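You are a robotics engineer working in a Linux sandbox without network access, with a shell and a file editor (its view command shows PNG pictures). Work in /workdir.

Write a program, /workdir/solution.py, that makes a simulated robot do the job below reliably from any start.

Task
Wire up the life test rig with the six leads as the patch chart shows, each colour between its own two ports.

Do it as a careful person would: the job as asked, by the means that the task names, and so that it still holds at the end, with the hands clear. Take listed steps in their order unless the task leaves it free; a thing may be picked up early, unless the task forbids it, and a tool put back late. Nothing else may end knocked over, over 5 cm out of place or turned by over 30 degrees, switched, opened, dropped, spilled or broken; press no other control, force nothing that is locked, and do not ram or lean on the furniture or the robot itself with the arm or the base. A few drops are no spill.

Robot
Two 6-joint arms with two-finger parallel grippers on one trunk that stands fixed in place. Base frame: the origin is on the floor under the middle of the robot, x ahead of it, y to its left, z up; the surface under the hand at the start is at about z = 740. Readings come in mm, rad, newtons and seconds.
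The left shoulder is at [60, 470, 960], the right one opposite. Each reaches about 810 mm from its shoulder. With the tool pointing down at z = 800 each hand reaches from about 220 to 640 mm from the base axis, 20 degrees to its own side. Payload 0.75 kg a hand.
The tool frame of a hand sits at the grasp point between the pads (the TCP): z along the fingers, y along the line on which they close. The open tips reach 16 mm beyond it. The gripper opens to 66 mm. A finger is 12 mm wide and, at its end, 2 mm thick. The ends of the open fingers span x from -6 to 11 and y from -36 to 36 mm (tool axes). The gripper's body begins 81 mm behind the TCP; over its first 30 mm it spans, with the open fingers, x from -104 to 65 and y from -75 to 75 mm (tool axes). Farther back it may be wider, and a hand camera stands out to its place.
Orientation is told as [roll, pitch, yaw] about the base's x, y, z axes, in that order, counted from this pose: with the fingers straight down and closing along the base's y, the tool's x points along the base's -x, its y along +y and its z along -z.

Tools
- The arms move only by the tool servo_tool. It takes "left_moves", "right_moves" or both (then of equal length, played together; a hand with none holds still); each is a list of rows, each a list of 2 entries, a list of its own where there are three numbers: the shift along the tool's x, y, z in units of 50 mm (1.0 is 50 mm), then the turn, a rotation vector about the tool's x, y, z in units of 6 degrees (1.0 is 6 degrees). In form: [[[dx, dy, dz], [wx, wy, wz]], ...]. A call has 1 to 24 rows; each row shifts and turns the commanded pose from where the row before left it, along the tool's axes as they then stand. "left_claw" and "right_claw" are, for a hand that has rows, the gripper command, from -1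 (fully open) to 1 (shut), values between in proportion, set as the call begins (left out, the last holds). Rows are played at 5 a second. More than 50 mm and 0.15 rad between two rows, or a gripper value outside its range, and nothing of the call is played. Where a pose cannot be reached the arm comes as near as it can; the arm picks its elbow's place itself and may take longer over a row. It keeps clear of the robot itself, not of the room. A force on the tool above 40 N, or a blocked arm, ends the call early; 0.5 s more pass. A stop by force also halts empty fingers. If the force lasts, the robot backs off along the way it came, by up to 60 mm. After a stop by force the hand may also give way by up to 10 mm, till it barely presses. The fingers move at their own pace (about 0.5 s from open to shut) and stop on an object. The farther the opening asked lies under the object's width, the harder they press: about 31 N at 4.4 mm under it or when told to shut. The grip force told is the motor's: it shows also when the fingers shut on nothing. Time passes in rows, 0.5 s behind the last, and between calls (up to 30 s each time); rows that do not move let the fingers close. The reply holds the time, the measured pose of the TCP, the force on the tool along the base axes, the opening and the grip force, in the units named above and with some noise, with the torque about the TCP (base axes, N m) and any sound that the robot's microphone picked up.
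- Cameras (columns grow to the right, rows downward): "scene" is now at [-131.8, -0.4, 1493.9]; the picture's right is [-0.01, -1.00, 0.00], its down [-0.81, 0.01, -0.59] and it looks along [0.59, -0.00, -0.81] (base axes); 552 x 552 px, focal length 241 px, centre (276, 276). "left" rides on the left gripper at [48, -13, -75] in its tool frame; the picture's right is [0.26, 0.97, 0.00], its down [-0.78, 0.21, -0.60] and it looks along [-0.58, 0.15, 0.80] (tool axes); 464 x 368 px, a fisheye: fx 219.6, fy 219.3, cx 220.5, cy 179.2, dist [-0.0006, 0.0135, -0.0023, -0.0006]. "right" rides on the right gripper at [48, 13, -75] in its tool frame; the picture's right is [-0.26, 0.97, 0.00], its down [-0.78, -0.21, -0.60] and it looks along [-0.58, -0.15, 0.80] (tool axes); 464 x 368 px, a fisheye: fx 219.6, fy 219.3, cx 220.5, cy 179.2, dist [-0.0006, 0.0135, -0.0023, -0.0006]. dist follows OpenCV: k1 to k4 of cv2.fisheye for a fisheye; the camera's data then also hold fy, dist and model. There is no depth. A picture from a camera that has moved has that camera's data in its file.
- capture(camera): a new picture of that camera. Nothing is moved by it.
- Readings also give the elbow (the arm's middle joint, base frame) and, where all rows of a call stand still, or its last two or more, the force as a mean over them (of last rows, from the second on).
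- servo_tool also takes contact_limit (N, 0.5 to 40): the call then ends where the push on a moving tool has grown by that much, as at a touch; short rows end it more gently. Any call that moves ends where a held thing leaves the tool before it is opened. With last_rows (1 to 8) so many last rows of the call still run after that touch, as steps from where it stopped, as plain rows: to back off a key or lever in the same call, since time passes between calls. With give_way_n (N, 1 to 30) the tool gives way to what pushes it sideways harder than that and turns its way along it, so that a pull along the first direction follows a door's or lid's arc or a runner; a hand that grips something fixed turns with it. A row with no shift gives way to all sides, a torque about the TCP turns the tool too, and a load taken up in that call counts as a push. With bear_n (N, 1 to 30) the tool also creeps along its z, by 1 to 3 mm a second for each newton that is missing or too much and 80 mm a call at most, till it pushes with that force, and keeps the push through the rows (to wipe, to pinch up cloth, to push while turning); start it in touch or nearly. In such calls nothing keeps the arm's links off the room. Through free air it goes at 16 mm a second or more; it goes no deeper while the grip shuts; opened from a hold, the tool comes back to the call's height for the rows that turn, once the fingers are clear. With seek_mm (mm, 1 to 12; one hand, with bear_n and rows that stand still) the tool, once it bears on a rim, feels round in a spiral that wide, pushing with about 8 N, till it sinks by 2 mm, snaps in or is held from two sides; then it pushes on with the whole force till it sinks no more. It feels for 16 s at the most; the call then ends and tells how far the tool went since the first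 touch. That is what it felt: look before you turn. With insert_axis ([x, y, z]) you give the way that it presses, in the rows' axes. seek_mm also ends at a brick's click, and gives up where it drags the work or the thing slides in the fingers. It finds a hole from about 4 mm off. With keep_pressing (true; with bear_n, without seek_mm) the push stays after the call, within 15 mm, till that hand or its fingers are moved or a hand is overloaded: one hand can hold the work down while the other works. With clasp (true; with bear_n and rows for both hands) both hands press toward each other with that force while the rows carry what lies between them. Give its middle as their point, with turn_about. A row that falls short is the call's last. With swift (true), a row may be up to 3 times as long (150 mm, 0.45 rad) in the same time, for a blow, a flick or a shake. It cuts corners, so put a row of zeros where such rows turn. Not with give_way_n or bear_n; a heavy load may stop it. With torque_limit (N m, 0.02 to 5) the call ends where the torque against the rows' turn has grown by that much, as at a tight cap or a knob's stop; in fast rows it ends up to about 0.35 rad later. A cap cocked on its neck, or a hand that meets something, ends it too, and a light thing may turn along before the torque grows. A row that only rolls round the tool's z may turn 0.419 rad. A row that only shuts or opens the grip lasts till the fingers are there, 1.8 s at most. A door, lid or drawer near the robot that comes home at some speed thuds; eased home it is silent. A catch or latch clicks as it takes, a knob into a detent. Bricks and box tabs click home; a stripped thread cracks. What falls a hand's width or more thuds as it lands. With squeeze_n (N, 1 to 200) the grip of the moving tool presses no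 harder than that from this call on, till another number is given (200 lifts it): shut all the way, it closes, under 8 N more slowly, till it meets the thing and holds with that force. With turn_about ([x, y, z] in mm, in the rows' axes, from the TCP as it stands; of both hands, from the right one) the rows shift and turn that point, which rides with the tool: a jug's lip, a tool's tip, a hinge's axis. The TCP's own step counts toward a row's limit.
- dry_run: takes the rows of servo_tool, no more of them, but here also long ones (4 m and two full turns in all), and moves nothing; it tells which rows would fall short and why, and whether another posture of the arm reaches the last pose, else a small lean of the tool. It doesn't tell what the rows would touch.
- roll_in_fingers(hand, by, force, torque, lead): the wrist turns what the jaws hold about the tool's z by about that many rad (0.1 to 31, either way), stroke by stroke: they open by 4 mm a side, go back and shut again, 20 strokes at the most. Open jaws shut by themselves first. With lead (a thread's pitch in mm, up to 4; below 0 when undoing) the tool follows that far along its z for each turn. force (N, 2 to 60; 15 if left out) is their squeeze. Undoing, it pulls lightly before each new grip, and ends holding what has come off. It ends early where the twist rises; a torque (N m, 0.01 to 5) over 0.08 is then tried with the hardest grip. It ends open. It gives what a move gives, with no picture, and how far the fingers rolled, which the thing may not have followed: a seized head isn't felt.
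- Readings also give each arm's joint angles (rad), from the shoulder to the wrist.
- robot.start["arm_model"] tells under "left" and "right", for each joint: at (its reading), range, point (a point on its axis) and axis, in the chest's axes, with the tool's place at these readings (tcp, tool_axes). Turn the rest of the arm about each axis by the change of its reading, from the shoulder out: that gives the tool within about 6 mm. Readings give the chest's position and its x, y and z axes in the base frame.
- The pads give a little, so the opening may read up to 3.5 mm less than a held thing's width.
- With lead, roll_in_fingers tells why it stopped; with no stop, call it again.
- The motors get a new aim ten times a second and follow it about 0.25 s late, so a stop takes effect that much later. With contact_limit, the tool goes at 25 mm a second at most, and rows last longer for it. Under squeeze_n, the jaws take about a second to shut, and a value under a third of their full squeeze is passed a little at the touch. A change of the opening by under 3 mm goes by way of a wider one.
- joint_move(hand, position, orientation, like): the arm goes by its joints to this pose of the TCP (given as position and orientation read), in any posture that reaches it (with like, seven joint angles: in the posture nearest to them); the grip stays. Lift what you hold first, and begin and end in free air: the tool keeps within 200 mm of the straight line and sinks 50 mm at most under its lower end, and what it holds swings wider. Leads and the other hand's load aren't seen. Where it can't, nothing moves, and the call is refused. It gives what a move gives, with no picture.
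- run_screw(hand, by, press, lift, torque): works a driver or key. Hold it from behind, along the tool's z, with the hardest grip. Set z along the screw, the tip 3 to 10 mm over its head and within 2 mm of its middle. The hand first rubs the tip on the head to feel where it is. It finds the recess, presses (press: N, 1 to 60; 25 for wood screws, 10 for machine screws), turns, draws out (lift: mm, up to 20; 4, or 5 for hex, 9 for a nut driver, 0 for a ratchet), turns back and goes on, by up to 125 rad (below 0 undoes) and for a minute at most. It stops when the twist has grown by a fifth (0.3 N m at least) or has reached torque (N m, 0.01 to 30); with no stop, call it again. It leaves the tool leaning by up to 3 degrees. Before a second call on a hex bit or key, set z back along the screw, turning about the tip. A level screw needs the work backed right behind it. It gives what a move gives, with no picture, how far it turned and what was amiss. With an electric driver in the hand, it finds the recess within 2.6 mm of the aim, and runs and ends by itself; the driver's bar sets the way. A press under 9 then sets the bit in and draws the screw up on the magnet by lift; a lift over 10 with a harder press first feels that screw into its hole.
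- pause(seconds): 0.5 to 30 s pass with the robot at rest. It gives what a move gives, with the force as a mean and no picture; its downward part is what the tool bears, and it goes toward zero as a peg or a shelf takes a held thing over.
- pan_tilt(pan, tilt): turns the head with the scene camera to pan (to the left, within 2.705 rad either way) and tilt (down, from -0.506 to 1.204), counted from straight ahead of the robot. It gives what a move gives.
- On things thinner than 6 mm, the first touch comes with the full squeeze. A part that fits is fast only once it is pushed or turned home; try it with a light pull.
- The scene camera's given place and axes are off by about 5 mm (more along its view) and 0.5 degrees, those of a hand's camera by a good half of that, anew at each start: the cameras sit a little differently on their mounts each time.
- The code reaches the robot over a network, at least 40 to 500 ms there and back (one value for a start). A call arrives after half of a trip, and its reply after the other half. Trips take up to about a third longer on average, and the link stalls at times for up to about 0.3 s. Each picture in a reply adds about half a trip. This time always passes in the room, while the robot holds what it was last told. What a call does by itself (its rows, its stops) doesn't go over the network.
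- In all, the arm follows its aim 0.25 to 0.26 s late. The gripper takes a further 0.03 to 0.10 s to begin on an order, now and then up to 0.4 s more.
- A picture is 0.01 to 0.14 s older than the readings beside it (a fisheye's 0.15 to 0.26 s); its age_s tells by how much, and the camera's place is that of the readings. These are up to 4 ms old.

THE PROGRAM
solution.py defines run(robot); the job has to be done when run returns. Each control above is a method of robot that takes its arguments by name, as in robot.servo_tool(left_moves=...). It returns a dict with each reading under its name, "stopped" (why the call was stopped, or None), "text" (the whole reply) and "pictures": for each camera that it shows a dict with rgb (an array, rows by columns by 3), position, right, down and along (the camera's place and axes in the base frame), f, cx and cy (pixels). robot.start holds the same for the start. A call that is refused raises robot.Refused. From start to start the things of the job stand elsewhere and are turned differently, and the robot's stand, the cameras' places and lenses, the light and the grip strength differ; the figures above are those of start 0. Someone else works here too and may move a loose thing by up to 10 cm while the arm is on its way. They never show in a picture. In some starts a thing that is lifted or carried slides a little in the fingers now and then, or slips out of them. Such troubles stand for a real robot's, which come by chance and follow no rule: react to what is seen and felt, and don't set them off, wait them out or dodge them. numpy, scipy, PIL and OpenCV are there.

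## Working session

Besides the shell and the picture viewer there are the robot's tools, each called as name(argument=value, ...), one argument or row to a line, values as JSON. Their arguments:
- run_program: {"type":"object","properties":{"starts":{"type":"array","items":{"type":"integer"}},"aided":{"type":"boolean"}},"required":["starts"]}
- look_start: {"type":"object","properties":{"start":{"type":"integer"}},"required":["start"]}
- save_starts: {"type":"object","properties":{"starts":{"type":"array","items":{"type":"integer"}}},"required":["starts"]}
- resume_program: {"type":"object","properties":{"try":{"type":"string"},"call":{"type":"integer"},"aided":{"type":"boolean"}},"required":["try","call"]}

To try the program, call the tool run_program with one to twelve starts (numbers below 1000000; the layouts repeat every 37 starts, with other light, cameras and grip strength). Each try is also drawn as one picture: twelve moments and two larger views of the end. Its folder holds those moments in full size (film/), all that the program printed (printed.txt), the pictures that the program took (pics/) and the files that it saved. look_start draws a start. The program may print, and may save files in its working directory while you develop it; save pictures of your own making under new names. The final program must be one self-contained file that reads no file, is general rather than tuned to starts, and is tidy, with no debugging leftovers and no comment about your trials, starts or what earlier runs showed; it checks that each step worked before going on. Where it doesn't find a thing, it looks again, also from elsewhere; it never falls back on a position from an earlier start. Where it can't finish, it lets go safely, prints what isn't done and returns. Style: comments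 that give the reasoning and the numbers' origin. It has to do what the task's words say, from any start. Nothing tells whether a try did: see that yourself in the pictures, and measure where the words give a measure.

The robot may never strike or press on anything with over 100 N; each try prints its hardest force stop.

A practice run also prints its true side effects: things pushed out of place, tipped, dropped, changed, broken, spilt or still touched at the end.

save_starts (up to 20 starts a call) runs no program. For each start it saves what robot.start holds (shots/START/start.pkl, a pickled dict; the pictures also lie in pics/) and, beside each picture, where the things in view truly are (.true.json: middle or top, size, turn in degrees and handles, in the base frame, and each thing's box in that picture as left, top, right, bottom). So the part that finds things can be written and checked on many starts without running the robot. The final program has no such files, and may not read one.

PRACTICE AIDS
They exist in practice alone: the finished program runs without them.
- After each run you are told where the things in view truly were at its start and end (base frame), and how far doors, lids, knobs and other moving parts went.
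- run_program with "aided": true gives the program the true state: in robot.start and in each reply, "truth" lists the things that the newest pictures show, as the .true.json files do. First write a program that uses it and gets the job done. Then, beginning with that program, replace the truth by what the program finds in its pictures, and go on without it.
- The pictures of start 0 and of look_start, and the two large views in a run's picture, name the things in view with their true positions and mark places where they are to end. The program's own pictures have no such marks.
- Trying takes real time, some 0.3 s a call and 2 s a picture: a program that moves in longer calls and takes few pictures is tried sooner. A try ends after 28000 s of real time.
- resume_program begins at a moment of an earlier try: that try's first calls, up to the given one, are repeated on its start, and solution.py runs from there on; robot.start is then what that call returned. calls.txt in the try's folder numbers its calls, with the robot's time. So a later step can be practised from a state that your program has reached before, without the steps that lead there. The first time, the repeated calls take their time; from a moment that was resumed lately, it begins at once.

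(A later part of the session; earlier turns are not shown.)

run_program(
  starts=[289,326,286,273,272,280,259,266,267,281,292,294],
)

```text
start 289: the program ran to its end; ended at 2082 s after 1341 calls; force stops 0; side effects: none; picture: runs/056_start289/film.png
truly, at the start (base frame, mm): red lead middle [324.0, 286.0, 743.0]; red plug middle [210.0, 320.0, 746.0], turned -114.0 degrees; red plug middle [194.0, 286.0, 746.0], turned -114.0 degrees; green lead middle [456.0, -423.0, 743.0]; green plug middle [329.0, -411.0, 746.0], turned -87.0 degrees; green plug middle [331.0, -449.0, 746.0], turned -87.0 degrees; black lead middle [537.0, -326.0, 743.0]; black plug middle [430.0, -255.0, 746.0], turned -115.0 degrees; black plug middle [414.0, -290.0, 746.0], turned -115.0 degrees; yellow lead middle [509.0, 387.0, 743.0]; yellow plug middle [381.0, 395.0, 746.0], turned -85.0 degrees; yellow plug middle [384.0, 357.0, 746.0], turned -85.0 degrees; blue lead middle [514.0, 232.0, 742.0]; blue plug middle [395.0, 256.0, 746.0], turned -103.0 degrees; blue plug middle [386.0, 219.0, 746.0], turned -103.0 degrees; white lead middle [364.0, -294.0, 743.0]
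truly, at the end (base frame, mm): red lead middle [402.0, 109.0, 835.0]; red plug middle [304.0, 19.0, 798.0], turned -78.0 degrees; green lead middle [410.0, 122.0, 842.0]; green plug middle [450.0, 127.0, 813.0], turned -7.0 degrees; green plug middle [306.0, 61.0, 798.0], turned 12.0 degrees; black lead middle [490.0, -44.0, 831.0]; black plug middle [450.0, -56.0, 813.0], turned -14.0 degrees; black plug middle [454.0, 37.0, 813.0], turned -90.0 degrees; yellow lead middle [402.0, -62.0, 830.0]; yellow plug middle [302.0, -24.0, 798.0], turned -90.0 degrees; yellow plug middle [443.0, -139.0, 813.0], turned -7.0 degrees; blue lead middle [398.0, -160.0, 824.0]; blue plug middle [300.0, -67.0, 798.0], turned 77.0 degrees; blue plug middle [439.0, -181.0, 813.0], turned -94.0 degrees; white lead middle [397.0, -174.0, 821.0]; white plug middle [446.0, -97.0, 814.0], turned -93.0 degrees
filled 12

start 326: the program ran to its end; ended at 2070 s after 1346 calls; force stops 1, the hardest at 43 N; side effects: none; picture: runs/056_start326/film.png
truly, at the start (base frame, mm): red lead middle [324.0, 286.0, 743.0]; red plug middle [210.0, 320.0, 746.0], turned -114.0 degrees; red plug middle [194.0, 286.0, 746.0], turned -114.0 degrees; green lead middle [456.0, -423.0, 743.0]; green plug middle [329.0, -411.0, 746.0], turned -87.0 degrees; green plug middle [331.0, -449.0, 746.0], turned -87.0 degrees; black lead middle [537.0, -326.0, 743.0]; black plug middle [430.0, -255.0, 746.0], turned -115.0 degrees; black plug middle [414.0, -290.0, 746.0], turned -115.0 degrees; yellow lead middle [509.0, 387.0, 743.0]; yellow plug middle [381.0, 395.0, 746.0], turned -85.0 degrees; yellow plug middle [384.0, 357.0, 746.0], turned -85.0 degrees; blue lead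 middle [514.0, 232.0, 742.0]; blue plug middle [395.0, 256.0, 746.0], turned -103.0 degrees; blue plug middle [386.0, 219.0, 746.0], turned -103.0 degrees; white lead middle [364.0, -294.0, 743.0]
truly, at the end (base frame, mm): red lead middle [396.0, 69.0, 803.0]; red plug middle [452.0, 83.0, 813.0], turned -92.0 degrees; red plug middle [304.0, 19.0, 798.0], turned -118.0 degrees; green lead middle [382.0, 124.0, 831.0]; green plug middle [449.0, 127.0, 813.0], turned 89.0 degrees; green plug middle [306.0, 62.0, 798.0], turned 12.0 degrees; black lead middle [515.0, -26.0, 832.0]; black plug middle [450.0, -56.0, 813.0], turned -21.0 degrees; black plug middle [454.0, 37.0, 813.0], turned -175.0 degrees; yellow lead middle [400.0, -41.0, 835.0]; yellow plug middle [443.0, -139.0, 813.0], turned -2.0 degrees; yellow plug middle [302.0, -24.0, 798.0], turned -20.0 degrees; blue lead middle [429.0, -101.0, 831.0]; blue plug middle [300.0, -67.0, 798.0], turned -112.0 degrees; blue plug middle [439.0, -181.0, 813.0], turned 178.0 degrees; white lead middle [382.0, -162.0, 839.0]
filled 12

start 286: the program ran to its end; ended at 1171 s after 820 calls; force stops 1, the hardest at 40 N; side effects: none; picture: runs/056_start286/film.png
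truly, at the start (base frame, mm): red lead middle [426.0, 469.0, 743.0]; red plug middle [298.0, 476.0, 746.0], turned -85.0 degrees; red plug middle [301.0, 439.0, 746.0], turned -85.0 degrees; green lead middle [397.0, -372.0, 743.0]; green plug middle [305.0, -282.0, 746.0], turned -126.0 degrees; green plug middle [283.0, -313.0, 746.0], turned -126.0 degrees; black lead middle [511.0, -164.0, 743.0]; black plug middle [395.0, -110.0, 746.0], turned -106.0 degrees; black plug middle [384.0, -147.0, 746.0], turned -106.0 degrees; yellow lead middle [588.0, 594.0, 743.0]; yellow plug middle [459.0, 588.0, 746.0], turned -79.0 degrees; yellow plug middle [467.0, 551.0, 746.0], turned -79.0 degrees; blue lead middle [480.0, 356.0, 743.0]; blue plug middle [353.0, 367.0, 746.0], turned -87.0 degrees; blue plug middle [355.0, 330.0, 746.0], turned -87.0 degrees; white lead middle [598.0, -266.0, 743.0]
truly, at the end (base frame, mm): red lead middle [512.0, 125.0, 868.0]; red plug middle [413.0, 141.0, 798.0], turned 83.0 degrees; red plug middle [551.0, 232.0, 813.0], turned -159.0 degrees; green lead middle [497.0, 187.0, 810.0]; green plug middle [418.0, 184.0, 798.0], turned 175.0 degrees; green plug middle [550.0, 277.0, 813.0], turned -149.0 degrees; black lead middle [612.0, 139.0, 826.0]; black plug middle [539.0, 101.0, 813.0], turned -173.0 degrees; black plug middle [551.0, 187.0, 813.0], turned -85.0 degrees; yellow lead middle [529.0, 52.0, 851.0]; yellow plug middle [408.0, 99.0, 798.0], turned 19.0 degrees; yellow plug middle [544.0, 18.0, 813.0], turned -24.0 degrees; blue lead middle [497.0, -38.0, 824.0]; blue plug middle [403.0, 56.0, 798.0], turned -175.0 degrees; blue plug middle [547.0, -24.0, 813.0], turned 99.0 degrees; white lead middle [511.0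, -7.0, 819.0]
filled 12

start 273: the program ran to its end; ended at 1194 s after 812 calls; force stops 4, the hardest at 40 N; side effects: none; picture: runs/056_start273/film.png
truly, at the start (base frame, mm): red lead middle [417.0, 282.0, 743.0]; red plug middle [305.0, 303.0, 746.0], turned -115.0 degrees; red plug middle [289.0, 269.0, 746.0], turned -115.0 degrees; green lead middle [572.0, -447.0, 743.0]; green plug middle [477.0, -360.0, 746.0], turned -124.0 degrees; green plug middle [456.0, -392.0, 746.0], turned -124.0 degrees; black lead middle [407.0, -257.0, 743.0]; black plug middle [302.0, -183.0, 746.0], turned -116.0 degrees; black plug middle [285.0, -217.0, 746.0], turned -115.0 degrees; yellow lead middle [450.0, 383.0, 743.0]; yellow plug middle [338.0, 446.0, 746.0], turned -111.0 degrees; yellow plug middle [324.0, 410.0, 746.0], turned -111.0 degrees; blue lead middle [570.0, 265.0, 743.0]; blue plug middle [442.0, 261.0, 746.0], turned -80.0 degrees; blue plug middle [448.0, 224.0, 746.0], turned -80.0 degrees; white lead middle [495.0, -300.0, 743.0]
truly, at the end (base frame, mm): red lead middle [486.0, 149.0, 837.0]; red plug middle [546.0, 127.0, 813.0], turned -89.0 degrees; red plug middle [397.0, 76.0, 798.0], turned 6.0 degrees; green lead middle [485.0, 95.0, 837.0]; green plug middle [536.0, 171.0, 813.0], turned -87.0 degrees; green plug middle [392.0, 119.0, 798.0], turned 91.0 degrees; black lead middle [576.0, 7.0, 846.0]; black plug middle [556.0, 83.0, 813.0], turned -77.0 degrees; black plug middle [566.0, -22.0, 816.0], turned -109.0 degrees; yellow lead middle [483.0, -16.0, 806.0]; yellow plug middle [553.0, -105.0, 813.0], turned 80.0 degrees; yellow plug middle [401.0, 33.0, 798.0], turned -85.0 degrees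; blue lead middle [493.0, -52.0, 833.0]; blue plug middle [405.0, -10.0, 798.0], turned 96.0 degrees; blue plug middle [546.0, -146.0, 813.0], turned -98.0 degrees; white lead middle [513.0, -115.0, 822.0]
the black lead in counter COM does not go quite home
filled 12

start 272: the program ran to its end; ended at 1267 s after 794 calls; force stops 1, the hardest at 40 N; side effects: none; picture: runs/056_start272/film.png
truly, at the start (base frame, mm): red lead middle [455.0, 285.0, 743.0]; red plug middle [327.0, 286.0, 746.0], turned -82.0 degrees; red plug middle [332.0, 248.0, 746.0], turned -82.0 degrees; green lead middle [423.0, -549.0, 743.0]; green plug middle [306.0, -498.0, 746.0], turned -105.0 degrees; green plug middle [296.0, -535.0, 746.0], turned -105.0 degrees; black lead middle [547.0, -328.0, 743.0]; black plug middle [428.0, -281.0, 746.0], turned -103.0 degrees; black plug middle [420.0, -318.0, 746.0], turned -103.0 degrees; yellow lead middle [563.0, 394.0, 743.0]; yellow plug middle [435.0, 404.0, 746.0], turned -86.0 degrees; yellow plug middle [438.0, 366.0, 746.0], turned -86.0 degrees; blue lead middle [356.0, 211.0, 743.0]; blue plug middle [233.0, 169.0, 746.0], turned -52.0 degrees; blue plug middle [256.0, 139.0, 746.0], turned -52.0 degrees; white lead middle [411.0, -432.0, 743.0]
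truly, at the end (base frame, mm): red lead middle [454.0, 37.0, 814.0]; red plug middle [365.0, -43.0, 798.0], turned 180.0 degrees; red plug middle [502.0, 19.0, 813.0], turned -98.0 degrees; green lead middle [456.0, 79.0, 818.0]; green plug middle [504.0, 64.0, 814.0], turned -97.0 degrees; green plug middle [363.0, -1.0, 798.0], turned 0.0 degrees; black lead middle [478.0, -57.0, 826.0]; black plug middle [521.0, -132.0, 813.0], turned -87.0 degrees; black plug middle [500.0, -26.0, 813.0], turned -103.0 degrees; yellow lead middle [461.0, -135.0, 828.0]; yellow plug middle [367.0, -86.0, 798.0], turned 94.0 degrees; yellow plug middle [524.0, -216.0, 813.0], turned -22.0 degrees; blue lead middle [456.0, -222.0, 839.0]; blue plug middle [368.0, -129.0, 798.0], turned 95.0 degrees; blue plug middle [526.0, -258.0, 813.0], turned -29.0 degrees; white lead middle [480.0, -228.0, 821.0]
filled 12

start 280: the program ran to its end; ended at 1878 s after 1199 calls; force stops 2, the hardest at 40 N; side effects: none; picture: runs/056_start280/film.png
truly, at the start (base frame, mm): red lead middle [363.0, 205.0, 743.0]; red plug middle [238.0, 236.0, 746.0], turned -95.0 degrees; red plug middle [234.0, 198.0, 746.0], turned -96.0 degrees; green lead middle [408.0, -451.0, 743.0]; green plug middle [284.0, -418.0, 746.0], turned -96.0 degrees; green plug middle [280.0, -456.0, 746.0], turned -96.0 degrees; black lead middle [374.0, -291.0, 743.0]; black plug middle [248.0, -268.0, 746.0], turned -92.0 degrees; black plug middle [247.0, -306.0, 746.0], turned -92.0 degrees; yellow lead middle [401.0, 318.0, 743.0]; yellow plug middle [274.0, 331.0, 746.0], turned -87.0 degrees; yellow plug middle [276.0, 293.0, 746.0], turned -87.0 degrees; blue lead middle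 [556.0, 235.0, 743.0]; blue plug middle [455.0, 237.0, 746.0], turned -119.0 degrees; blue plug middle [434.0, 204.0, 747.0], turned -116.0 degrees; white lead middle [493.0, -366.0, 743.0]
truly, at the end (base frame, mm): red lead middle [451.0, 87.0, 812.0]; red plug middle [339.0, 32.0, 798.0], turned -175.0 degrees; red plug middle [499.0, 53.0, 813.0], turned -99.0 degrees; green lead middle [451.0, 107.0, 814.0]; green plug middle [334.0, 74.0, 798.0], turned 94.0 degrees; green plug middle [496.0, 97.0, 813.0], turned 177.0 degrees; black lead middle [525.0, -89.0, 843.0]; black plug middle [502.0, 8.0, 813.0], turned -98.0 degrees; black plug middle [494.0, -67.0, 813.0], turned 162.0 degrees; yellow lead middle [463.0, -85.0, 855.0]; yellow plug middle [499.0, -151.0, 815.0], turned 7.0 degrees; yellow plug middle [345.0, -11.0, 799.0], turned 94.0 degrees; blue lead middle [479.0, -83.0, 876.0]; blue plug middle [500.0, -192.0, 814.0], turned -93.0 degrees; blue plug middle [350.0, -54.0, 798.0], turned -82.0 degrees; white lead middle [461.0, -129.0, 835.0]
filled 12

start 259: the program ran to its end; ended at 1033 s after 716 calls; force stops 1, the hardest at 40 N; side effects: none; picture: runs/056_start259/film.png
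truly, at the start (base frame, mm): red lead middle [570.0, 244.0, 743.0]; red plug middle [445.0, 282.0, 746.0], turned -98.0 degrees; red plug middle [443.0, 243.0, 747.0], turned -100.0 degrees; green lead middle [640.0, -418.0, 743.0]; green plug middle [516.0, -451.0, 747.0], turned -68.0 degrees; green plug middle [531.0, -486.0, 746.0], turned -67.0 degrees; black lead middle [549.0, -299.0, 743.0]; black plug middle [442.0, -224.0, 746.0], turned -110.0 degrees; black plug middle [430.0, -260.0, 746.0], turned -110.0 degrees; yellow lead middle [459.0, 324.0, 743.0]; yellow plug middle [338.0, 367.0, 746.0], turned -101.0 degrees; yellow plug middle [331.0, 330.0, 746.0], turned -101.0 degrees; blue lead middle [454.0, 206.0, 743.0]; blue plug middle [326.0, 209.0, 746.0], turned -79.0 degrees; blue plug middle [331.0, 171.0, 746.0], turned -80.0 degrees; white lead middle [537.0, -406.0, 743.0]
truly, at the end (base frame, mm): red lead middle [542.0, -74.0, 850.0]; red plug middle [457.0, -19.0, 798.0], turned 78.0 degrees; red plug middle [606.0, 5.0, 813.0], turned -125.0 degrees; green lead middle [559.0, 74.0, 803.0]; green plug middle [605.0, 50.0, 813.0], turned -105.0 degrees; green plug middle [454.0, 23.0, 798.0], turned 94.0 degrees; black lead middle [605.0, -120.0, 826.0]; black plug middle [606.0, -125.0, 813.0], turned -3.0 degrees; black plug middle [608.0, -40.0, 814.0], turned -85.0 degrees; yellow lead middle [562.0, -88.0, 845.0]; yellow plug middle [460.0, -62.0, 798.0], turned -174.0 degrees; yellow plug middle [602.0, -209.0, 813.0], turned -30.0 degrees; blue lead middle [496.0, -200.0, 871.0]; blue plug middle [600.0, -251.0, 813.0], turned -26.0 degrees; blue plug middle [464.0, -105.0, 798.0], turned 97.0 degrees; white lead middle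 [563.0, -215.0, 821.0]
filled 12

start 266: the program ran to its end; ended at 1287 s after 843 calls; force stops 0; side effects: none; picture: runs/056_start266/film.png
truly, at the start (base frame, mm): red lead middle [330.0, 236.0, 743.0]; red plug middle [208.0, 277.0, 746.0], turned -100.0 degrees; red plug middle [201.0, 239.0, 746.0], turned -99.0 degrees; green lead middle [428.0, -469.0, 743.0]; green plug middle [310.0, -418.0, 746.0], turned -105.0 degrees; green plug middle [300.0, -454.0, 746.0], turned -105.0 degrees; black lead middle [438.0, -228.0, 743.0]; black plug middle [307.0, -231.0, 746.0], turned -64.0 degrees; black plug middle [324.0, -265.0, 746.0], turned -64.0 degrees; yellow lead middle [486.0, 360.0, 743.0]; yellow plug middle [371.0, 417.0, 746.0], turned -108.0 degrees; yellow plug middle [359.0, 381.0, 746.0], turned -108.0 degrees; blue lead middle [350.0, 178.0, 744.0]; blue plug middle [219.0, 154.0, 746.0], turned -75.0 degrees; blue plug middle [240.0, 130.0, 746.0], turned -81.0 degrees; white lead middle [464.0, -370.0, 743.0]
truly, at the end (base frame, mm): red lead middle [403.0, 96.0, 810.0]; red plug middle [319.0, 15.0, 798.0], turned 177.0 degrees; red plug middle [466.0, 86.0, 813.0], turned -89.0 degrees; green lead middle [411.0, 42.0, 827.0]; green plug middle [321.0, 58.0, 798.0], turned 86.0 degrees; black lead middle [498.0, 41.0, 856.0]; black plug middle [442.0, -52.0, 813.0], turned 66.0 degrees; black plug middle [471.0, 41.0, 813.0], turned -174.0 degrees; yellow lead middle [393.0, -135.0, 822.0]; yellow plug middle [317.0, -28.0, 798.0], turned 174.0 degrees; yellow plug middle [440.0, -136.0, 813.0], turned 93.0 degrees; blue lead middle [392.0, -161.0, 803.0]; blue plug middle [438.0, -178.0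, 813.0], turned -95.0 degrees; blue plug middle [316.0, -71.0, 798.0], turned -4.0 degrees; white lead middle [410.0, -143.0, 826.0]; white plug middle [441.0, -94.0, 813.0], turned -90.0 degrees
filled 12

start 267: the program ran to its end; ended at 1219 s after 893 calls; force stops 0; side effects: none; picture: runs/056_start267/film.png
truly, at the start (base frame, mm): red lead middle [464.0, 416.0, 743.0]; red plug middle [338.0, 438.0, 746.0], turned -91.0 degrees; red plug middle [337.0, 400.0, 746.0], turned -91.0 degrees; green lead middle [556.0, -358.0, 743.0]; green plug middle [436.0, -312.0, 746.0], turned -102.0 degrees; green plug middle [428.0, -349.0, 746.0], turned -102.0 degrees; black lead middle [479.0, -158.0, 743.0]; black plug middle [376.0, -82.0, 746.0], turned -93.0 degrees; black plug middle [374.0, -120.0, 746.0], turned -93.0 degrees; yellow lead middle [490.0, 525.0, 743.0]; yellow plug middle [362.0, 516.0, 746.0], turned -77.0 degrees; yellow plug middle [371.0, 479.0, 746.0], turned -77.0 degrees; blue lead middle [390.0, 257.0, 743.0]; blue plug middle [283.0, 328.0, 746.0], turned -115.0 degrees; blue plug middle [267.0, 294.0, 746.0], turned -115.0 degrees; white lead middle [397.0, -183.0, 743.0]
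truly, at the end (base frame, mm): red lead middle [448.0, 186.0, 814.0]; red plug middle [512.0, 176.0, 814.0], turned -81.0 degrees; red plug middle [361.0, 119.0, 798.0], turned 81.0 degrees; green lead middle [419.0, 228.0, 811.0]; green plug middle [366.0, 162.0, 798.0], turned -4.0 degrees; black lead middle [515.0, 123.0, 836.0]; black plug middle [486.0, 16.0, 813.0], turned 89.0 degrees; yellow lead middle [467.0, 40.0, 863.0]; yellow plug middle [486.0, -68.0, 814.0], turned -89.0 degrees; yellow plug middle [357.0, 76.0, 798.0], turned 11.0 degrees; blue lead middle [448.0, -3.0, 844.0]; blue plug middle [352.0, 34.0, 798.0], turned 86.0 degrees; blue plug middle [486.0, -110.0, 813.0], turned -107.0 degrees; white lead middle [438.0, -85.0, 819.0]; white plug middle [486.0, -26.0, 813.0], turned -91.0 degrees; white plug middle [347.0, -9.0, 798.0], turned -96.0 degrees
filled 12

start 281: the program ran to its end; ended at 1129 s after 831 calls; force stops 0; side effects: none; picture: runs/056_start281/film.png
truly, at the start (base frame, mm): red lead middle [531.0, 332.0, 743.0]; red plug middle [405.0, 333.0, 746.0], turned -83.0 degrees; red plug middle [407.0, 296.0, 746.0], turned -82.0 degrees; green lead middle [416.0, -445.0, 743.0]; green plug middle [288.0, -445.0, 746.0], turned -81.0 degrees; green plug middle [294.0, -483.0, 746.0], turned -81.0 degrees; black lead middle [579.0, -261.0, 743.0]; black plug middle [460.0, -252.0, 746.0], turned -54.0 degrees; black plug middle [483.0, -282.0, 746.0], turned -54.0 degrees; yellow lead middle [619.0, 373.0, 743.0]; yellow plug middle [509.0, 446.0, 746.0], turned -115.0 degrees; yellow plug middle [501.0, 412.0, 747.0], turned -120.0 degrees; blue lead middle [454.0, 190.0, 743.0];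 blue plug middle [340.0, 132.0, 746.0], turned -55.0 degrees; blue plug middle [362.0, 101.0, 746.0], turned -55.0 degrees; white lead middle [461.0, -371.0, 743.0]
truly, at the end (base frame, mm): red lead middle [502.0, 79.0, 809.0]; red plug middle [421.0, -9.0, 798.0], turned 163.0 degrees; red plug middle [556.0, 64.0, 813.0], turned -88.0 degrees; green lead middle [513.0, 89.0, 813.0]; green plug middle [423.0, 34.0, 798.0], turned 85.0 degrees; green plug middle [555.0, 108.0, 813.0], turned 178.0 degrees; black lead middle [604.0, -17.0, 815.0]; black plug middle [557.0, 18.0, 813.0], turned -103.0 degrees; yellow lead middle [533.0, -34.0, 841.0]; yellow plug middle [419.0, -52.0, 798.0], turned -92.0 degrees; yellow plug middle [563.0, -143.0, 813.0], turned -19.0 degrees; blue lead middle [512.0, -167.0, 810.0]; blue plug middle [417.0, -95.0, 798.0], turned 86.0 degrees; white lead middle [527.0, -157.0, 828.0]; white plug middle [563.0, -101.0, 813.0], turned -90.0 degrees; white plug middle [415.0, -138.0, 798.0], turned -4.0 degrees
filled 12

start 292: the program ran to its end; ended at 1221 s after 878 calls; force stops 1, the hardest at 40 N; side effects: none; picture: runs/056_start292/film.png
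truly, at the start (base frame, mm): red lead middle [381.0, 182.0, 745.0]; red plug middle [306.0, 167.0, 746.0], turned -123.0 degrees; red plug middle [285.0, 135.0, 746.0], turned -123.0 degrees; green lead middle [428.0, -379.0, 743.0]; green plug middle [301.0, -361.0, 746.0], turned -90.0 degrees; green plug middle [301.0, -399.0, 746.0], turned -90.0 degrees; black lead middle [589.0, -287.0, 743.0]; black plug middle [461.0, -280.0, 746.0], turned -56.0 degrees; black plug middle [482.0, -311.0, 746.0], turned -56.0 degrees; yellow lead middle [438.0, 317.0, 743.0]; yellow plug middle [323.0, 374.0, 746.0], turned -108.0 degrees; yellow plug middle [311.0, 338.0, 746.0], turned -108.0 degrees; blue lead middle [534.0, 145.0, 743.0]; blue plug middle [426.0, 206.0, 746.0], turned -120.0 degrees; blue plug middle [407.0, 173.0, 746.0], turned -120.0 degrees; white lead middle [518.0, -407.0, 743.0]
truly, at the end (base frame, mm): red lead middle [506.0, 14.0, 810.0]; red plug middle [563.0, 31.0, 813.0], turned -100.0 degrees; red plug middle [415.0, -31.0, 798.0], turned -101.0 degrees; green lead middle [519.0, 94.0, 812.0]; green plug middle [421.0, 12.0, 798.0], turned -100.0 degrees; black lead middle [595.0, -45.0, 852.0]; black plug middle [559.0, -14.0, 813.0], turned -105.0 degrees; yellow lead middle [517.0, -82.0, 864.0]; yellow plug middle [409.0, -73.0, 798.0], turned 85.0 degrees; blue lead middle [520.0, -126.0, 870.0]; blue plug middle [547.0, -236.0, 813.0], turned 61.0 degrees; blue plug middle [403.0, -116.0, 799.0], turned 81.0 degrees; white lead middle [474.0, -116.0, 826.0]; white plug middle [397.0, -159.0, 798.0], turned 80.0 degrees; bright switch middle [322.0, 495.0, 744.0], turned -96.0 degrees; bright switch middle [380.0, 532.0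, 744.0], turned -92.0 degrees
filled 12

start 294: the program ran to its end; ended at 2068 s after 1109 calls; force stops 1, the hardest at 40 N; side effects: none; picture: runs/056_start294/film.png
truly, at the start (base frame, mm): red lead middle [519.0, 357.0, 743.0]; red plug middle [393.0, 379.0, 746.0], turned -91.0 degrees; red plug middle [392.0, 341.0, 746.0], turned -91.0 degrees; green lead middle [411.0, -370.0, 743.0]; green plug middle [322.0, -278.0, 746.0], turned -128.0 degrees; green plug middle [299.0, -308.0, 746.0], turned -128.0 degrees; black lead middle [587.0, -175.0, 743.0]; black plug middle [458.0, -159.0, 746.0], turned -81.0 degrees; black plug middle [463.0, -197.0, 746.0], turned -81.0 degrees; yellow lead middle [406.0, 411.0, 742.0]; yellow plug middle [324.0, 387.0, 746.0], turned -123.0 degrees; yellow plug middle [303.0, 355.0, 746.0], turned -123.0 degrees; blue lead middle [531.0, 231.0, 743.0]; blue plug middle [443.0, 214.0, 746.0], turned -121.0 degrees; blue plug middle [423.0, 181.0, 746.0], turned -121.0 degrees; white lead middle [517.0, -288.0, 743.0]
truly, at the end (base frame, mm): red lead middle [510.0, 154.0, 808.0]; red plug middle [423.0, 72.0, 798.0], turned -179.0 degrees; red plug middle [570.0, 146.0, 813.0], turned -85.0 degrees; green lead middle [513.0, 82.0, 831.0]; green plug middle [571.0, 191.0, 813.0], turned -154.0 degrees; green plug middle [422.0, 114.0, 798.0], turned -90.0 degrees; black lead middle [605.0, 90.0, 834.0]; yellow lead middle [515.0, 21.0, 812.0]; yellow plug middle [424.0, 28.0, 798.0], turned -90.0 degrees; yellow plug middle [560.0, -73.0, 813.0], turned 137.0 degrees; blue lead middle [549.0, -22.0, 841.0]; blue plug middle [556.0, -114.0, 813.0], turned -96.0 degrees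; blue plug middle [425.0, -14.0, 798.0], turned -91.0 degrees; white lead middle [516.0, -105.0, 814.0]; white plug middle [425.0, -57.0, 798.0], turned 50.0 degrees; white plug middle [563.0, -31.0, 813.0], turned -75.0 degrees
filled 12
```

```bash
cd /workdir; cat o1.txt o2.txt | cut -c1-220; for s in 273 280 289 326 294; do echo "--- $s"; grep -E "^(plan|TROUBLE|CABLE|MOVED|HOOKED|AUDIT|RIDER)|STOP|thud|pop" runs/056_start$s/log.txt | cut -c1-110 | sed 's/lead in //' ; done | head -210
```

```text
13 black | r lay (318 134) 1.3 (326 -347) c320 | l bNEG | l lay (298 74) 2.5  c344 | l lay (298 154) 1.8  c748 | r lay (298 -266) -3.5  c723 | r cCOM
17 black TROUBLE the plug lies out of reach
done
29 black | r lay (293 10.7) 1.6 (293 -479) c289 | l lay (433 351) 1.8 (298 -86) c157 | l bNEG | l lay (313 30.7) 2.8  c342 | r lay (313 -209) -3.7  c702 | r cCOM
33 black | r lay (296 7.9) 1.8 (356 -476) c304 | l lay (536 348) 1.0 (291 -76) c200 | l bNEG | l lay (316 27.9) 2.8  c318 | r lay (296 -112) -1.9  c687 | r cCOM
done
--- 273
plan black battery NEG right (308 -186) 2.65 0.17 0 [(281 102) 1.57 left]
plan black battery NEG left (281 105) 1.57 0.65 0.00 None
plan black counter COM left (479 367) 2.09 -0.17 0 [(381 342) 2.02 left]
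plan black counter COM left (380 343) 2.03 0.65 0.00 None
CABLE 0.44
CABLE 0.98
    #188 [287.2] l n=17 (560 -19.1 828) F (-4.0 4.0 0.00) op 11.80 STOP stopped in row 4 (left hand): the forc
    #189 [288.8] l n=18 (560 -19.3 828) F (-2.00 2.00 -1.00) op 11.80 STOP stopped in row 5 (left hand): the f
    #190 [290.2] l n=18 (560 -19.2 828) F (-4.0 4.0 2.00) op 11.80 STOP stopped in row 5 (left hand): the forc
    #191 [291.9] l n=19 (559 -19.1 829) F (-2.00 4.0 -1.00) op 11.80 STOP stopped in row 5 (left hand): the fo
plan white counter 1 right (369 -253) 2.96 0.65 0.00 None
plan white sample C right (399 -244) -2.62 0.17 0 [(341 -278) -2.33 right]
plan white sample C right (345 -276) -2.73 0.65 0.00 None
plan yellow counter 2 left (346 440) 2.78 0.17 0 [(301 -38.5) -1.83 right]
plan yellow counter 2 right (302 -45.8) -1.75 0.17 0 [(281 -118) 2.09 right]
plan yellow counter 2 right (270 -120) 2.05 0.65 0.00 None
plan yellow sample A right (422 -348) -2.42 0.65 0.00 None
plan blue counter 3 left (455 220) -2.96 -0.17 0 [(281 -38.5) -1.83 right]
plan blue counter 3 right (274 -36.9) -1.89 0.17 0 [(281 -118) 2.09 right]
plan blue counter 3 right (281 -124) 2.11 0.65 0.00 None
plan blue sample B right (400 -358) -2.57 0.65 0.00 None
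plan red battery POS left (311 299) 2.64 0.65 0.00 None
plan red sample FEED left (418 313) 2.51 0.17 0 [(481 402) 1.84 left]
plan red sample FEED left (480 403) 1.89 0.65 0.00 None
plan green battery EARTH right (481 -366) 2.57 0.17 0 [(301 -38.5) 2.36 left]
plan green battery EARTH left (298 -39.5) 2.42 -0.17 0 [(421 402) 1.05 left]
plan green battery EARTH left (423 400) 1.21 0.65 0.00 None
CABLE 0.94
CABLE 0.85
plan green sample EARTH left (417 345) 2.42 0.65 0.00 None
--- 280
plan black battery NEG right (248 -271) 3.13 0.17 0 [(271 -111) 1.57 left]
plan black battery NEG left (269 -111) 1.68 -0.17 0 [(371 369) 1.05 left]
    #90 [167.5] l n=3 (369 370 755) F (2.00 -1.00 4.0) op 11.80 STOP stopped in row 3 (left hand): the force o
plan black battery NEG left (373 374) 1.21 0.65 0.00 None
plan black counter COM left (431 309) 2.07 0.65 0.00 None
plan white counter 1 right (363 -370) -3.12 0.65 0.00 None
plan white sample C right (306 -306) -2.69 0.17 0 [(271 -311) -2.83 right]
    #242 [394.8] r n=3 (271 -310 758) F (-2.00 -1.00 7.0) op 11.80 STOP stopped in row 3 (right hand): the for
plan white sample C right (263 -315) -2.81 0.65 0.00 None
plan yellow counter 2 left (274 330) -3.10 0.17 0 [(271 149) -1.57 right]
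plan yellow counter 2 right (270 140) -1.56 -0.44 0 [(551 -451) -1.05 right]
plan yellow counter 2 right (556 -454) -0.98 0.65 0.00 None
CABLE 0.36
CABLE 0.16
    #402 [650.9] r n=17 (505 -161 854) F (-1.00 -1.00 -3.0) op 12.00  [heard: pop]
CABLE 0.24
    #444 [714.4] r n=17 (505 -165 852) F (-2.00 -2.00 -4.0) op 12.10  [heard: pop]
CABLE 0.19
    #543 [850.6] r n=17 (510 -166 842) F (-0.00 -1.00 -6.0) op 11.40  [heard: pop]
TROUBLE the plug has pivoted in the fingers
plan yellow counter 2 right (282 -320) 3.13 0.65 0.00 None
CABLE 0.35
plan yellow sample A right (468 -303) -1.90 0.17 0 [(311 -371) -2.44 right]
plan yellow sample A right (316 -371) -2.50 0.65 0.00 None
plan blue counter 3 left (456 235) 2.64 0.17 0 [(271 149) -1.57 right]
plan blue counter 3 right (270 148) -1.62 -0.44 0 [(551 -451) -1.05 right]
plan blue counter 3 right (552 -452) -1.18 0.65 0.00 None
CABLE 0.22
    #800 [1250.7] r n=17 (502 -208 839) F (0.00 2.00 -5.0) op 12.00  [heard: pop]
plan blue sample B right (463 -331) -2.66 0.17 0 [(271 -331) -2.63 right]
plan blue sample B right (270 -335) 2.98 0.65 0.00 None
plan red battery POS left (234 195) 3.00 0.65 0.00 None
plan red sample FEED left (493 310) 1.88 0.65 0.00 None
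plan green battery EARTH right (277 -459) 3.12 0.65 0 [(271 -111) 1.57 left]
plan green battery EARTH left (274 -108) 1.58 -0.17 0 [(371 369) 1.05 left]
plan green battery EARTH left (385 364) 1.26 0.65 0.00 None
plan green sample EARTH left (424 270) 2.23 0.17 0 [(431 349) 1.85 left]
plan green sample EARTH left (434 348) 1.93 0.65 0.00 None
--- 289
plan black battery NEG right (434 -252) 2.62 0.17 0 [(515 -258) -1.57 left]
plan black battery NEG left (372 101) 1.80 -0.65 0 [(475 402) 1.83 left]
plan black battery NEG left (478 410) 1.73 0.65 0.00 None
RIDER 421.08
plan black counter COM left (343 275) 2.77 0.65 0.00 None
TROUBLE the plug is gone
plan black counter COM left (353 275) 2.70 0.65 0.00 None
CABLE 0.62
CABLE 0.63
TROUBLE the plug has pivoted in the fingers
plan black counter COM left (317 334) 2.43 0.65 0.00 None
plan white counter 1 right (252 -228) 2.99 0.65 0.00 None
plan white sample C right (318 -317) -2.20 0.17 0 [(295 -358) -2.09 right]
plan white sample C right (319 -337) -2.32 0.17 0 [(435 -418) -1.54 right]
plan white sample C right (435 -417) -1.55 0.65 0.00 None
plan yellow counter 2 left (384 360) -3.00 0.17 0 [(275 142) -1.57 right]
plan yellow counter 2 right (268 141) -1.40 -0.44 0 [(495 -438) -1.83 right]
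plan yellow counter 2 right (504 -442) -1.79 0.65 0.00 None
TROUBLE the plug sits askew in the fingers
plan yellow counter 2 right (290 -437) -3.10 0.65 0.00 None
TROUBLE the plug sits askew in the fingers
plan yellow counter 2 right (292 -402) 2.55 0.65 0.00 None
plan yellow counter 2 right (250 -438) 2.57 0.65 0.00 None
CABLE 0.33
CABLE 0.65
plan yellow sample A right (299 -316) -2.45 0.17 0 [(395 -418) -1.93 right]
plan yellow sample A right (401 -412) -1.73 0.65 0.00 None
plan blue counter 3 left (387 221) 2.94 0.17 0 [(275 142) -1.57 right]
plan blue counter 3 right (267 138) -1.54 -0.44 0 [(495 -438) -1.83 right]
plan blue counter 3 right (500 -445) -1.72 0.65 0.00 None
TROUBLE the plug has pivoted in the fingers
plan blue counter 3 right (506 -415) -2.78 0.17 0 [(295 -398) -3.14 right]
plan blue counter 3 right (293 -389) 2.65 0.65 0.00 None
CABLE 0.56
plan blue sample B right (300 -324) -2.11 -0.17 0 [(395 -418) -1.91 right]
plan blue sample B right (392 -425) -1.74 0.65 0.00 None
plan red battery POS left (209 321) 2.77 0.65 0.00 None
plan red sample FEED left (334 344) 2.07 0.65 0.00 None
plan green battery EARTH right (327 -447) -3.10 0.17 0 [(315 -258) -0.79 left]
plan green battery EARTH right (320 -259) -0.64 -0.17 0 [(275 -298) -1.31 left]
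plan green battery EARTH right (280 -301) -0.68 -0.17 0 [(315 -298) -1.05 left]
plan green battery EARTH left (263 104) 1.55 -0.65 0 [(475 402) 1.83 left]
plan green battery EARTH left (484 405) 1.62 0.65 0.00 None
TROUBLE the plug does not go in
plan green battery EARTH left (234 284) 2.31 0.65 0.00 None
plan green sample EARTH left (415 211) -3.11 0.65 0 [(335 362) 2.16 left]
plan green sample EARTH left (332 354) 1.87 0.65 0.00 None
--- 326
plan black battery NEG right (431 -252) 2.65 -0.17 0 [(511 -258) -1.57 left]
plan black battery NEG right (512 -258) -1.78 -0.17 0 [(551 -238) -1.31 left]
plan black battery NEG left (318 111) 2.18 -0.17 -0.35 [(471 402) 1.83 left]
TROUBLE the fingers closed to 9.4 mm, not on a plug
plan black battery NEG right (552 -230) -1.62 -0.17 0 [(351 -238) -0.52 left]
plan black battery NEG right (351 -236) -1.24 0.17 0 [(331 -218) -0.79 left]
plan black battery NEG right (328 -217) -1.78 -0.17 0 [(271 -318) -1.31 left]
plan black battery NEG right (278 -318) -0.90 -0.17 0 [(311 -258) -0.79 left]
plan black battery NEG right (315 -257) -0.87 0.17 0 [(491 -278) -0.79 left]
plan black battery NEG right (489 -272) -1.58 -0.65 0 [(531 -218) -1.57 left]
plan black battery NEG left (349 127) 2.22 -0.17 0 [(471 402) 1.83 left]
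plan black battery NEG left (469 404) 1.47 0.65 0.00 None
plan black counter COM left (355 245) 1.60 0.17 0 [(311 342) 2.18 left]
plan white counter 1 right (244 -266) 2.97 0.65 0.00 None
plan white sample C right (306 -334) -2.09 0.17 0 [(291 -358) -2.09 right]
plan white sample C right (287 -358) -2.07 0.65 0.00 None
plan yellow counter 2 left (379 400) -3.12 0.17 0 [(271 142) -1.57 right]
plan yellow counter 2 right (269 140) -1.55 -0.44 0 [(511 -438) -1.83 right]
plan yellow counter 2 right (516 -441) -1.85 0.65 0.00 None
plan yellow sample A right (321 -313) -2.42 0.17 0 [(451 -418) -1.60 right]
plan yellow sample A right (442 -416) -1.72 0.65 0.00 None
plan blue counter 3 left (384 222) 2.95 0.17 0 [(271 142) -1.57 right]
plan blue counter 3 right (264 136) -1.43 -0.44 0 [(511 -438) -1.83 right]
plan blue counter 3 right (510 -436) -1.96 0.65 0.00 None
TROUBLE the plug sits askew in the fingers
plan blue counter 3 right (288 -375) 2.82 0.65 0.00 None
CABLE 0.42
CABLE 0.28
    #788 [1236.9] r n=6 (400 -167 1034) F (-1.00 0.00 -7.0) op 21.70  [heard: pop, thud]
AUDIT white sample C 0.99
plan blue sample B right (318 -318) -2.30 0.17 0 [(430 -438) -1.54 right]
plan blue sample B right (431 -414) -1.76 0.65 0.00 None
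plan red battery POS left (206 325) 2.68 0.65 0.00 None
    #897 [1407.8] l n=15 (156 303 1227) F (-0.00 -2.00 -9.0) op 12.00  [heard: thud]
plan red sample FEED left (354 355) 1.90 0.65 0.00 None
plan green battery EARTH right (320 -446) -2.98 0.17 0 [(310 -218) -0.79 left]
plan green battery EARTH right (299 -224) 0.40 -0.17 0 [(270 -298) -1.31 left]
plan green battery EARTH left (316 115) 1.55 -0.17 0 [(470 402) 1.83 left]
TROUBLE the fingers closed to 9.4 mm, not on a plug
plan green battery EARTH right (267 -288) -1.23 -0.17 0 [(290 -238) -1.05 left]
    #1050 [1662.2] r n=1 (265 -292 756) F (-3.0 -1.00 10.0) op 26.00 STOP stopped in row 1 (right hand): the f
plan green battery EARTH left (290 158) 1.18 0.17 0 [(470 402) 1.83 left]
plan green battery EARTH left (471 403) 1.80 0.65 0.00 None
plan green sample EARTH left (369 305) 1.99 0.17 0 [(370 382) 1.80 left]
plan green sample EARTH left (385 384) 1.26 0.65 0.00 None
plan black counter COM left (329 240) 2.97 0.65 0.00 None
CABLE 0.39
CABLE 0.34
plan white sample C right (194 -229) 2.60 0.65 0 [(310 -378) -2.18 right]
plan white sample C right (292 -395) -2.31 0.65 0.00 None
TROUBLE the plug sits askew in the fingers
plan white sample C right (429 -415) -2.08 0.65 0.00 None
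--- 294
plan black battery NEG right (465 -200) -2.97 0.17 0 [(293 79) 2.09 left]
plan black battery NEG left (295 82) 2.09 0.17 0 [(373 459) 1.31 left]
plan black battery NEG left (377 455) 1.57 0.65 0.00 None
CABLE 0.73
CABLE 0.34
    #143 [292.1] l n=2 (567 93 823) F (-3.0 2.00 3.0) op 12.00 STOP stopped in row 2 (left hand): the force on
plan black counter COM left (413 234) 2.66 0.17 0 [(353 319) 2.36 left]
plan black counter COM left (355 323) 2.47 0.65 0.00 None
plan white counter 1 right (356 -194) 2.97 0.65 0.00 None
plan white counter 1 right (492 -383) -1.09 0.65 0.00 None
plan white sample C right (427 -233) -2.49 0.17 0 [(393 -281) -2.01 right]
plan white sample C right (426 -258) -2.44 0.17 0 [(413 -301) -2.10 right]
plan white sample C right (409 -297) -2.27 0.65 0.00 None
plan yellow counter 2 left (303 355) 2.60 0.17 0 [(273 -41.2) -1.83 right]
plan yellow counter 2 right (271 -40.0) -1.98 0.17 0 [(493 -381) -1.05 right]
plan yellow counter 2 right (484 -386) -0.14 0.17 0 [(333 -381) -2.09 right]
plan yellow counter 2 right (328 -385) -1.95 0.65 0.00 None
CABLE 0.23
CABLE 0.22
    #519 [971.5] r n=17 (566 -74 848) F (-0.00 -2.00 -5.0) op 11.70  [heard: pop]
plan yellow sample A right (447 -251) -3.01 0.65 0.00 None
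plan blue counter 3 left (446 211) 2.60 0.17 0 [(313 -41.2) -1.57 right]
plan blue counter 3 right (308 -43.0) -1.67 0.17 0 [(493 -381) -1.05 right]
plan blue counter 3 right (497 -384) -1.22 0.65 0.00 None
    #688 [1300.0] r n=17 (553 -117 846) F (-3.0 -4.0 -5.0) op 11.90  [heard: pop]
plan blue sample B right (500 -239) -2.81 0.17 0 [(453 -341) -2.17 right]
plan blue sample B right (466 -322) -3.01 0.65 0.00 None
TROUBLE the plug sits askew in the fingers
plan blue sample B right (441 -358) -2.90 0.65 0.00 None
TROUBLE the plug has pivoted in the fingers
plan blue sample B right (390 -302) 2.84 0.65 0.00 None
plan red battery POS left (396 339) 3.13 0.65 0.00 None
plan red sample FEED left (430 333) 2.44 0.17 0 [(413 379) 2.02 left]
plan red sample FEED left (414 376) 2.20 0.65 0.00 None
plan green battery EARTH right (323 -280) 2.46 0.17 0 [(293 -21.2) 2.36 left]
plan green battery EARTH left (291 -18.9) 2.47 0.17 0 [(373 419) 1.31 left]
plan green battery EARTH left (378 419) 1.42 0.65 0.00 None
CABLE 0.55
```

```bash
cd /workdir && awk '/plan black lead in counter/{f=1} /== white/{f=0} f' runs/056_start273/log.txt | grep -E "^(plan|FEEL|PECK|standing|cable|CABLE|  lap|  draw|  pull)|pic|heard" | cut -c1-140
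```

```text
plan black lead in counter COM left (479 367) 2.09 -0.17 0 [(381 342) 2.02 left]
    #121 pic 28 left hover
    #135 pic 29 scene laid
    #138 pic 30 left inspect
plan black lead in counter COM left (380 343) 2.03 0.65 0.00 None
    #141 pic 31 left hover
    #149 pic 32 left grip
    #153 pic 33 left black
    #156 pic 34 left black
FEEL 0.97
CABLE 0.44
  pull (-0.56 -9.3 0.51)
  pull (-2.21 -8.9 8.9)
    #161 pic 35 left black
  lap 16 (3.6 -16.2 2.42)
    #169 pic 36 left black
FEEL 0.53
CABLE 0.98
    #176 [275.2] l n=2 (560 -20.1 827) F (-15.0 17.0 22.0) op 11.70  [heard: snap]
PECK 13.30 True 13.30 seen (-0.56 0.30 -2.11) (0.00 0.00 0.00) 0
    #180 pic 37 left black
standing 1.01
    #187 pic 38 left black
standing 1.01
  draw 9 (0.23 0.97 -12.3)
  draw 12 (0.60 0.68 -11.5)
  draw 15 (0.73 0.68 -11.4)
  draw 18 (0.26 0.65 -10.9)
```

```bash
cd /workdir && python sh.py 1.0 4 56_273 27 29 33:41 56_294 30 31
```

```text
(no output)
```

View /workdir/v/a.png

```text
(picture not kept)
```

```bash
cd /workdir && awk '/#174 /{f=1} /#203 /{f=0} f' runs/056_start273/log.txt | cut -c1-150; grep -n "^insert" runs/056_start273/log.txt | head -2;  awk '/#136 /{f=1} /#160 /{f=0} f' runs/056_start294/log.txt | cut -c1-130
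```

```text
    #174 [272.9] l n=2 (559 -19.8 832) F (5.0 -9.0 8.0) op 11.70  
  push 6.00 (-0.63 0.32 -8.0) 
    #175 [274.2] l n=2 (559 -20.0 828) F (-10.0 12.0 15.0) op 11.70  
  push 9.00 (-0.38 0.33 -11.3) 
    #176 [275.2] l n=2 (560 -20.1 827) F (-15.0 17.0 22.0) op 11.70  [heard: snap]
  push 12.00 (0.68 0.41 -12.6) 
    #177 [276.3] l n=2 (560 -19.7 826) F (-1.00 -0.00 20.0) op 11.70  
  push 14.00 (0.59 0.75 -13.3) 
PECK 13.30 True 13.30 seen (-0.56 0.30 -2.11) (0.00 0.00 0.00) 0
    #178 [277.5] l n=3 (560 -19.8 827) F (-3.0 6.0 1.00) op 11.70  
    #179 [278.4] l n=1 (560 -19.7 827) F (-3.0 6.0 -0.00) op 11.70  
    #180 pic 37 left black
sight goal (-0.26 1.86 0.47) tip (25.7 -1.05 31.0) -0.03 5.46 off (1.46 0.75 -13.0)
standing 1.01
    #181 [279.8] l n=2 (560 -19.7 827) F (10.0 -12.0 -2.00) op 11.70  
    #182 [281.2] l n=4 (560 -19.5 827) F (9.0 -12.0 -2.00) op 12.70  [3.70 0.00]
    #183 [282.3] l n=2 (560 -19.5 827) F (9.0 -12.0 -1.00) op 11.80  [28.70 0.10]
  eased (1.08 0.88 -13.1)
    #184 [283.3] l n=2 (561 -19.4 827) F (-9.0 11.0 20.0) op 11.80  
  push 14 (1.06 1.30 -13.2) 
    #185 [284.6] l n=3 (561 -19.6 827) F (10.0 -16.0 -1.00) op 11.80  
    #186 [285.4] l n=1 (561 -19.6 827) F (11.0 -15.0 -2.00) op 11.80  
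    #187 pic 38 left black
sight goal (-0.32 1.89 0.40) tip (25.5 -0.85 30.9) -0.03 4.90 off (1.01 1.11 -13.0)
standing 1.01
    #188 [287.2] l n=17 (560 -19.1 828) F (-4.0 4.0 0.00) op 11.80 STOP stopped in row 4 (left hand): the force on the tool passed its limit at 40 N (
  draw 9 (0.23 0.97 -12.3)
    #189 [288.8] l n=18 (560 -19.3 828) F (-2.00 2.00 -1.00) op 11.80 STOP stopped in row 5 (left hand): the force on the tool passed its limit at 40 
  draw 12 (0.60 0.68 -11.5)
    #190 [290.2] l n=18 (560 -19.2 828) F (-4.0 4.0 2.00) op 11.80 STOP stopped in row 5 (left hand): the force on the tool passed its limit at 40 N (
  draw 15 (0.73 0.68 -11.4)
    #191 [291.9] l n=19 (559 -19.1 829) F (-2.00 4.0 -1.00) op 11.80 STOP stopped in row 5 (left hand): the force on the tool passed its limit at 40 N
  draw 18 (0.26 0.65 -10.9)
    #192 [292.9] l n=2 (559 -19.1 829) F (8.0 -12.0 -7.0) op 11.80  
    #193 [294.4] l n=4 (559 -19.3 829) F (8.0 -11.0 -6.0) op 12.90  [3.90 0.20]
    #194 [295.4] l n=2 (559 -19.2 829) F (8.0 -12.0 -7.0) op 11.80  [28.80 0.10]
  eased (0.18 0.29 -10.7)
    #195 [296.4] l n=2 (560 -20.0 827) F (-12.0 16.0 16.0) op 11.80  
  push 14 (0.46 0.50 -12.5) 
    #196 [297.7] l n=3 (560 -20.3 827) F (10.0 -15.0 -4.0) op 11.80  
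    #197 [298.9] l n=1 (560 -21.0 827) F (5.0 -6.0 -4.0) op 21.80  
    #198 [300.6] l n=5 (532 -13.3 878) F (12.0 -16.0 -6.0) op 21.80  
    #199 [302.4] l n=6 (528 -13.2 1031) F (-1.00 -2.00 -6.0) op 21.80  
== white
adrift
    #200 [303.3] l n=1 (528 -13.5 1032) F (2.00 -1.00 -6.0) op 21.80  
    #201 [304.2] l n=0 (529 -13.3 1029) F (0.00 -1.00 3.0) op 21.80  
    #202 [308.6] l n=19 (282 498 1018) F (11.0 1.00 3.0) op 21.80  
113:insert (-0.88 0.89 1.14 1.01 0.89 -1.56)
220:insert (-0.90 1.01 0.94 0.95 0.58 -1.17)
    #136 [280.5] l n=8 (569 89 848) F (5.0 -6.0 1.00) op 12.00  
  miss (-1.29 -1.71) 11.70
    #137 [282.6] l n=6 (571 92 848) F (5.0 -6.0 -0.00) op 12.00  
  miss (0.69 0.53) 12.10
    #138 [284.8] l n=5 (569 94 836) F (-5.0 4.0 8.0) op 12.00  
  entry (0.48 0.28 -0.76) -9.32
    #139 [286.1] l n=2 (568 94 829) F (-4.0 6.0 7.0) op 12.00  
  push 6.00 (-1.05 0.12 -6.9) 
    #140 [287.6] l n=2 (568 94 826) F (-13.0 10.0 19.0) op 12.00  
  push 9.00 (-0.62 -0.02 -11.0) 
    #141 [289.0] l n=2 (568 94 824) F (-17.0 15.0 23.0) op 12.00  
  push 12.00 (-0.90 -0.15 -12.4) 
    #142 [290.4] l n=2 (568 94 823) F (-21.0 16.0 27.0) op 12.00  [heard: snap]
  push 15.00 (-0.59 -0.23 -13.8) 
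    #143 [292.1] l n=2 (567 93 823) F (-3.0 2.00 3.0) op 12.00 STOP stopped in row 2 (left hand): the force on the tool passed its
  push 17.00 (-1.15 -0.47 -13.7) stopped in row 2 (left hand): the force on the tool passed its limit at 40 N (the readings are fr
PECK 13.73 True 13.73 seen (0.50 0.23 -0.76) (0.00 0.00 0.00) 0
    #144 [293.5] l n=2 (568 93 823) F (4.0 -5.0 -6.0) op 12.00  
    #145 [294.8] l n=1 (567 93 823) F (3.0 -7.0 -5.0) op 12.00  
    #146 pic 33 left black
sight goal (0.50 -0.00 0.73) tip (27.3 0.93 19.2) 0.05 4.46 off (-1.32 -0.36 -12.8)
standing 1.23
    #147 [297.2] l n=2 (567 94 824) F (4.0 -6.0 -4.0) op 12.00  
    #148 [299.0] l n=4 (567 94 824) F (0.00 -1.00 -5.0) op 12.70  [3.60 0.00]
    #149 [300.4] l n=2 (567 94 824) F (2.00 -3.0 -5.0) op 11.70  [32.80 0.10]
  eased (-1.79 -0.12 -12.4)
    #150 [302.2] l n=2 (568 94 823) F (-5.0 2.00 16.0) op 11.70  
  push 14 (-1.05 0.02 -13.2) 
    #151 [303.7] l n=2 (567 94 823) F (-6.0 3.0 -2.00) op 11.70  
    #152 [305.0] l n=1 (567 94 823) F (-4.0 1.00 -4.0) op 11.70  
    #153 pic 34 left black
sight goal (0.37 0.03 0.64) tip (27.1 0.69 20.1) 0.02 3.69 off (-0.46 -0.55 -13.5)
standing 0.52
    #154 [307.3] l n=2 (567 94 823) F (1.00 -4.0 -4.0) op 11.70  
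    #155 [308.8] l n=1 (568 94 823) F (-3.0 4.0 -4.0) op 22.00  
    #156 [310.8] l n=5 (538 89 876) F (10.0 -13.0 -7.0) op 22.00  
    #157 [313.0] l n=6 (534 90 1032) F (-1.00 1.00 -7.0) op 22.00  
== black
adrift
    #158 [314.2] l n=1 (534 90 1033) F (-0.00 -0.00 -6.0) op 22.00  
    #159 [315.4] l n=0 (534 90 1030) F (1.00 -1.00 4.0) op 22.00  
```

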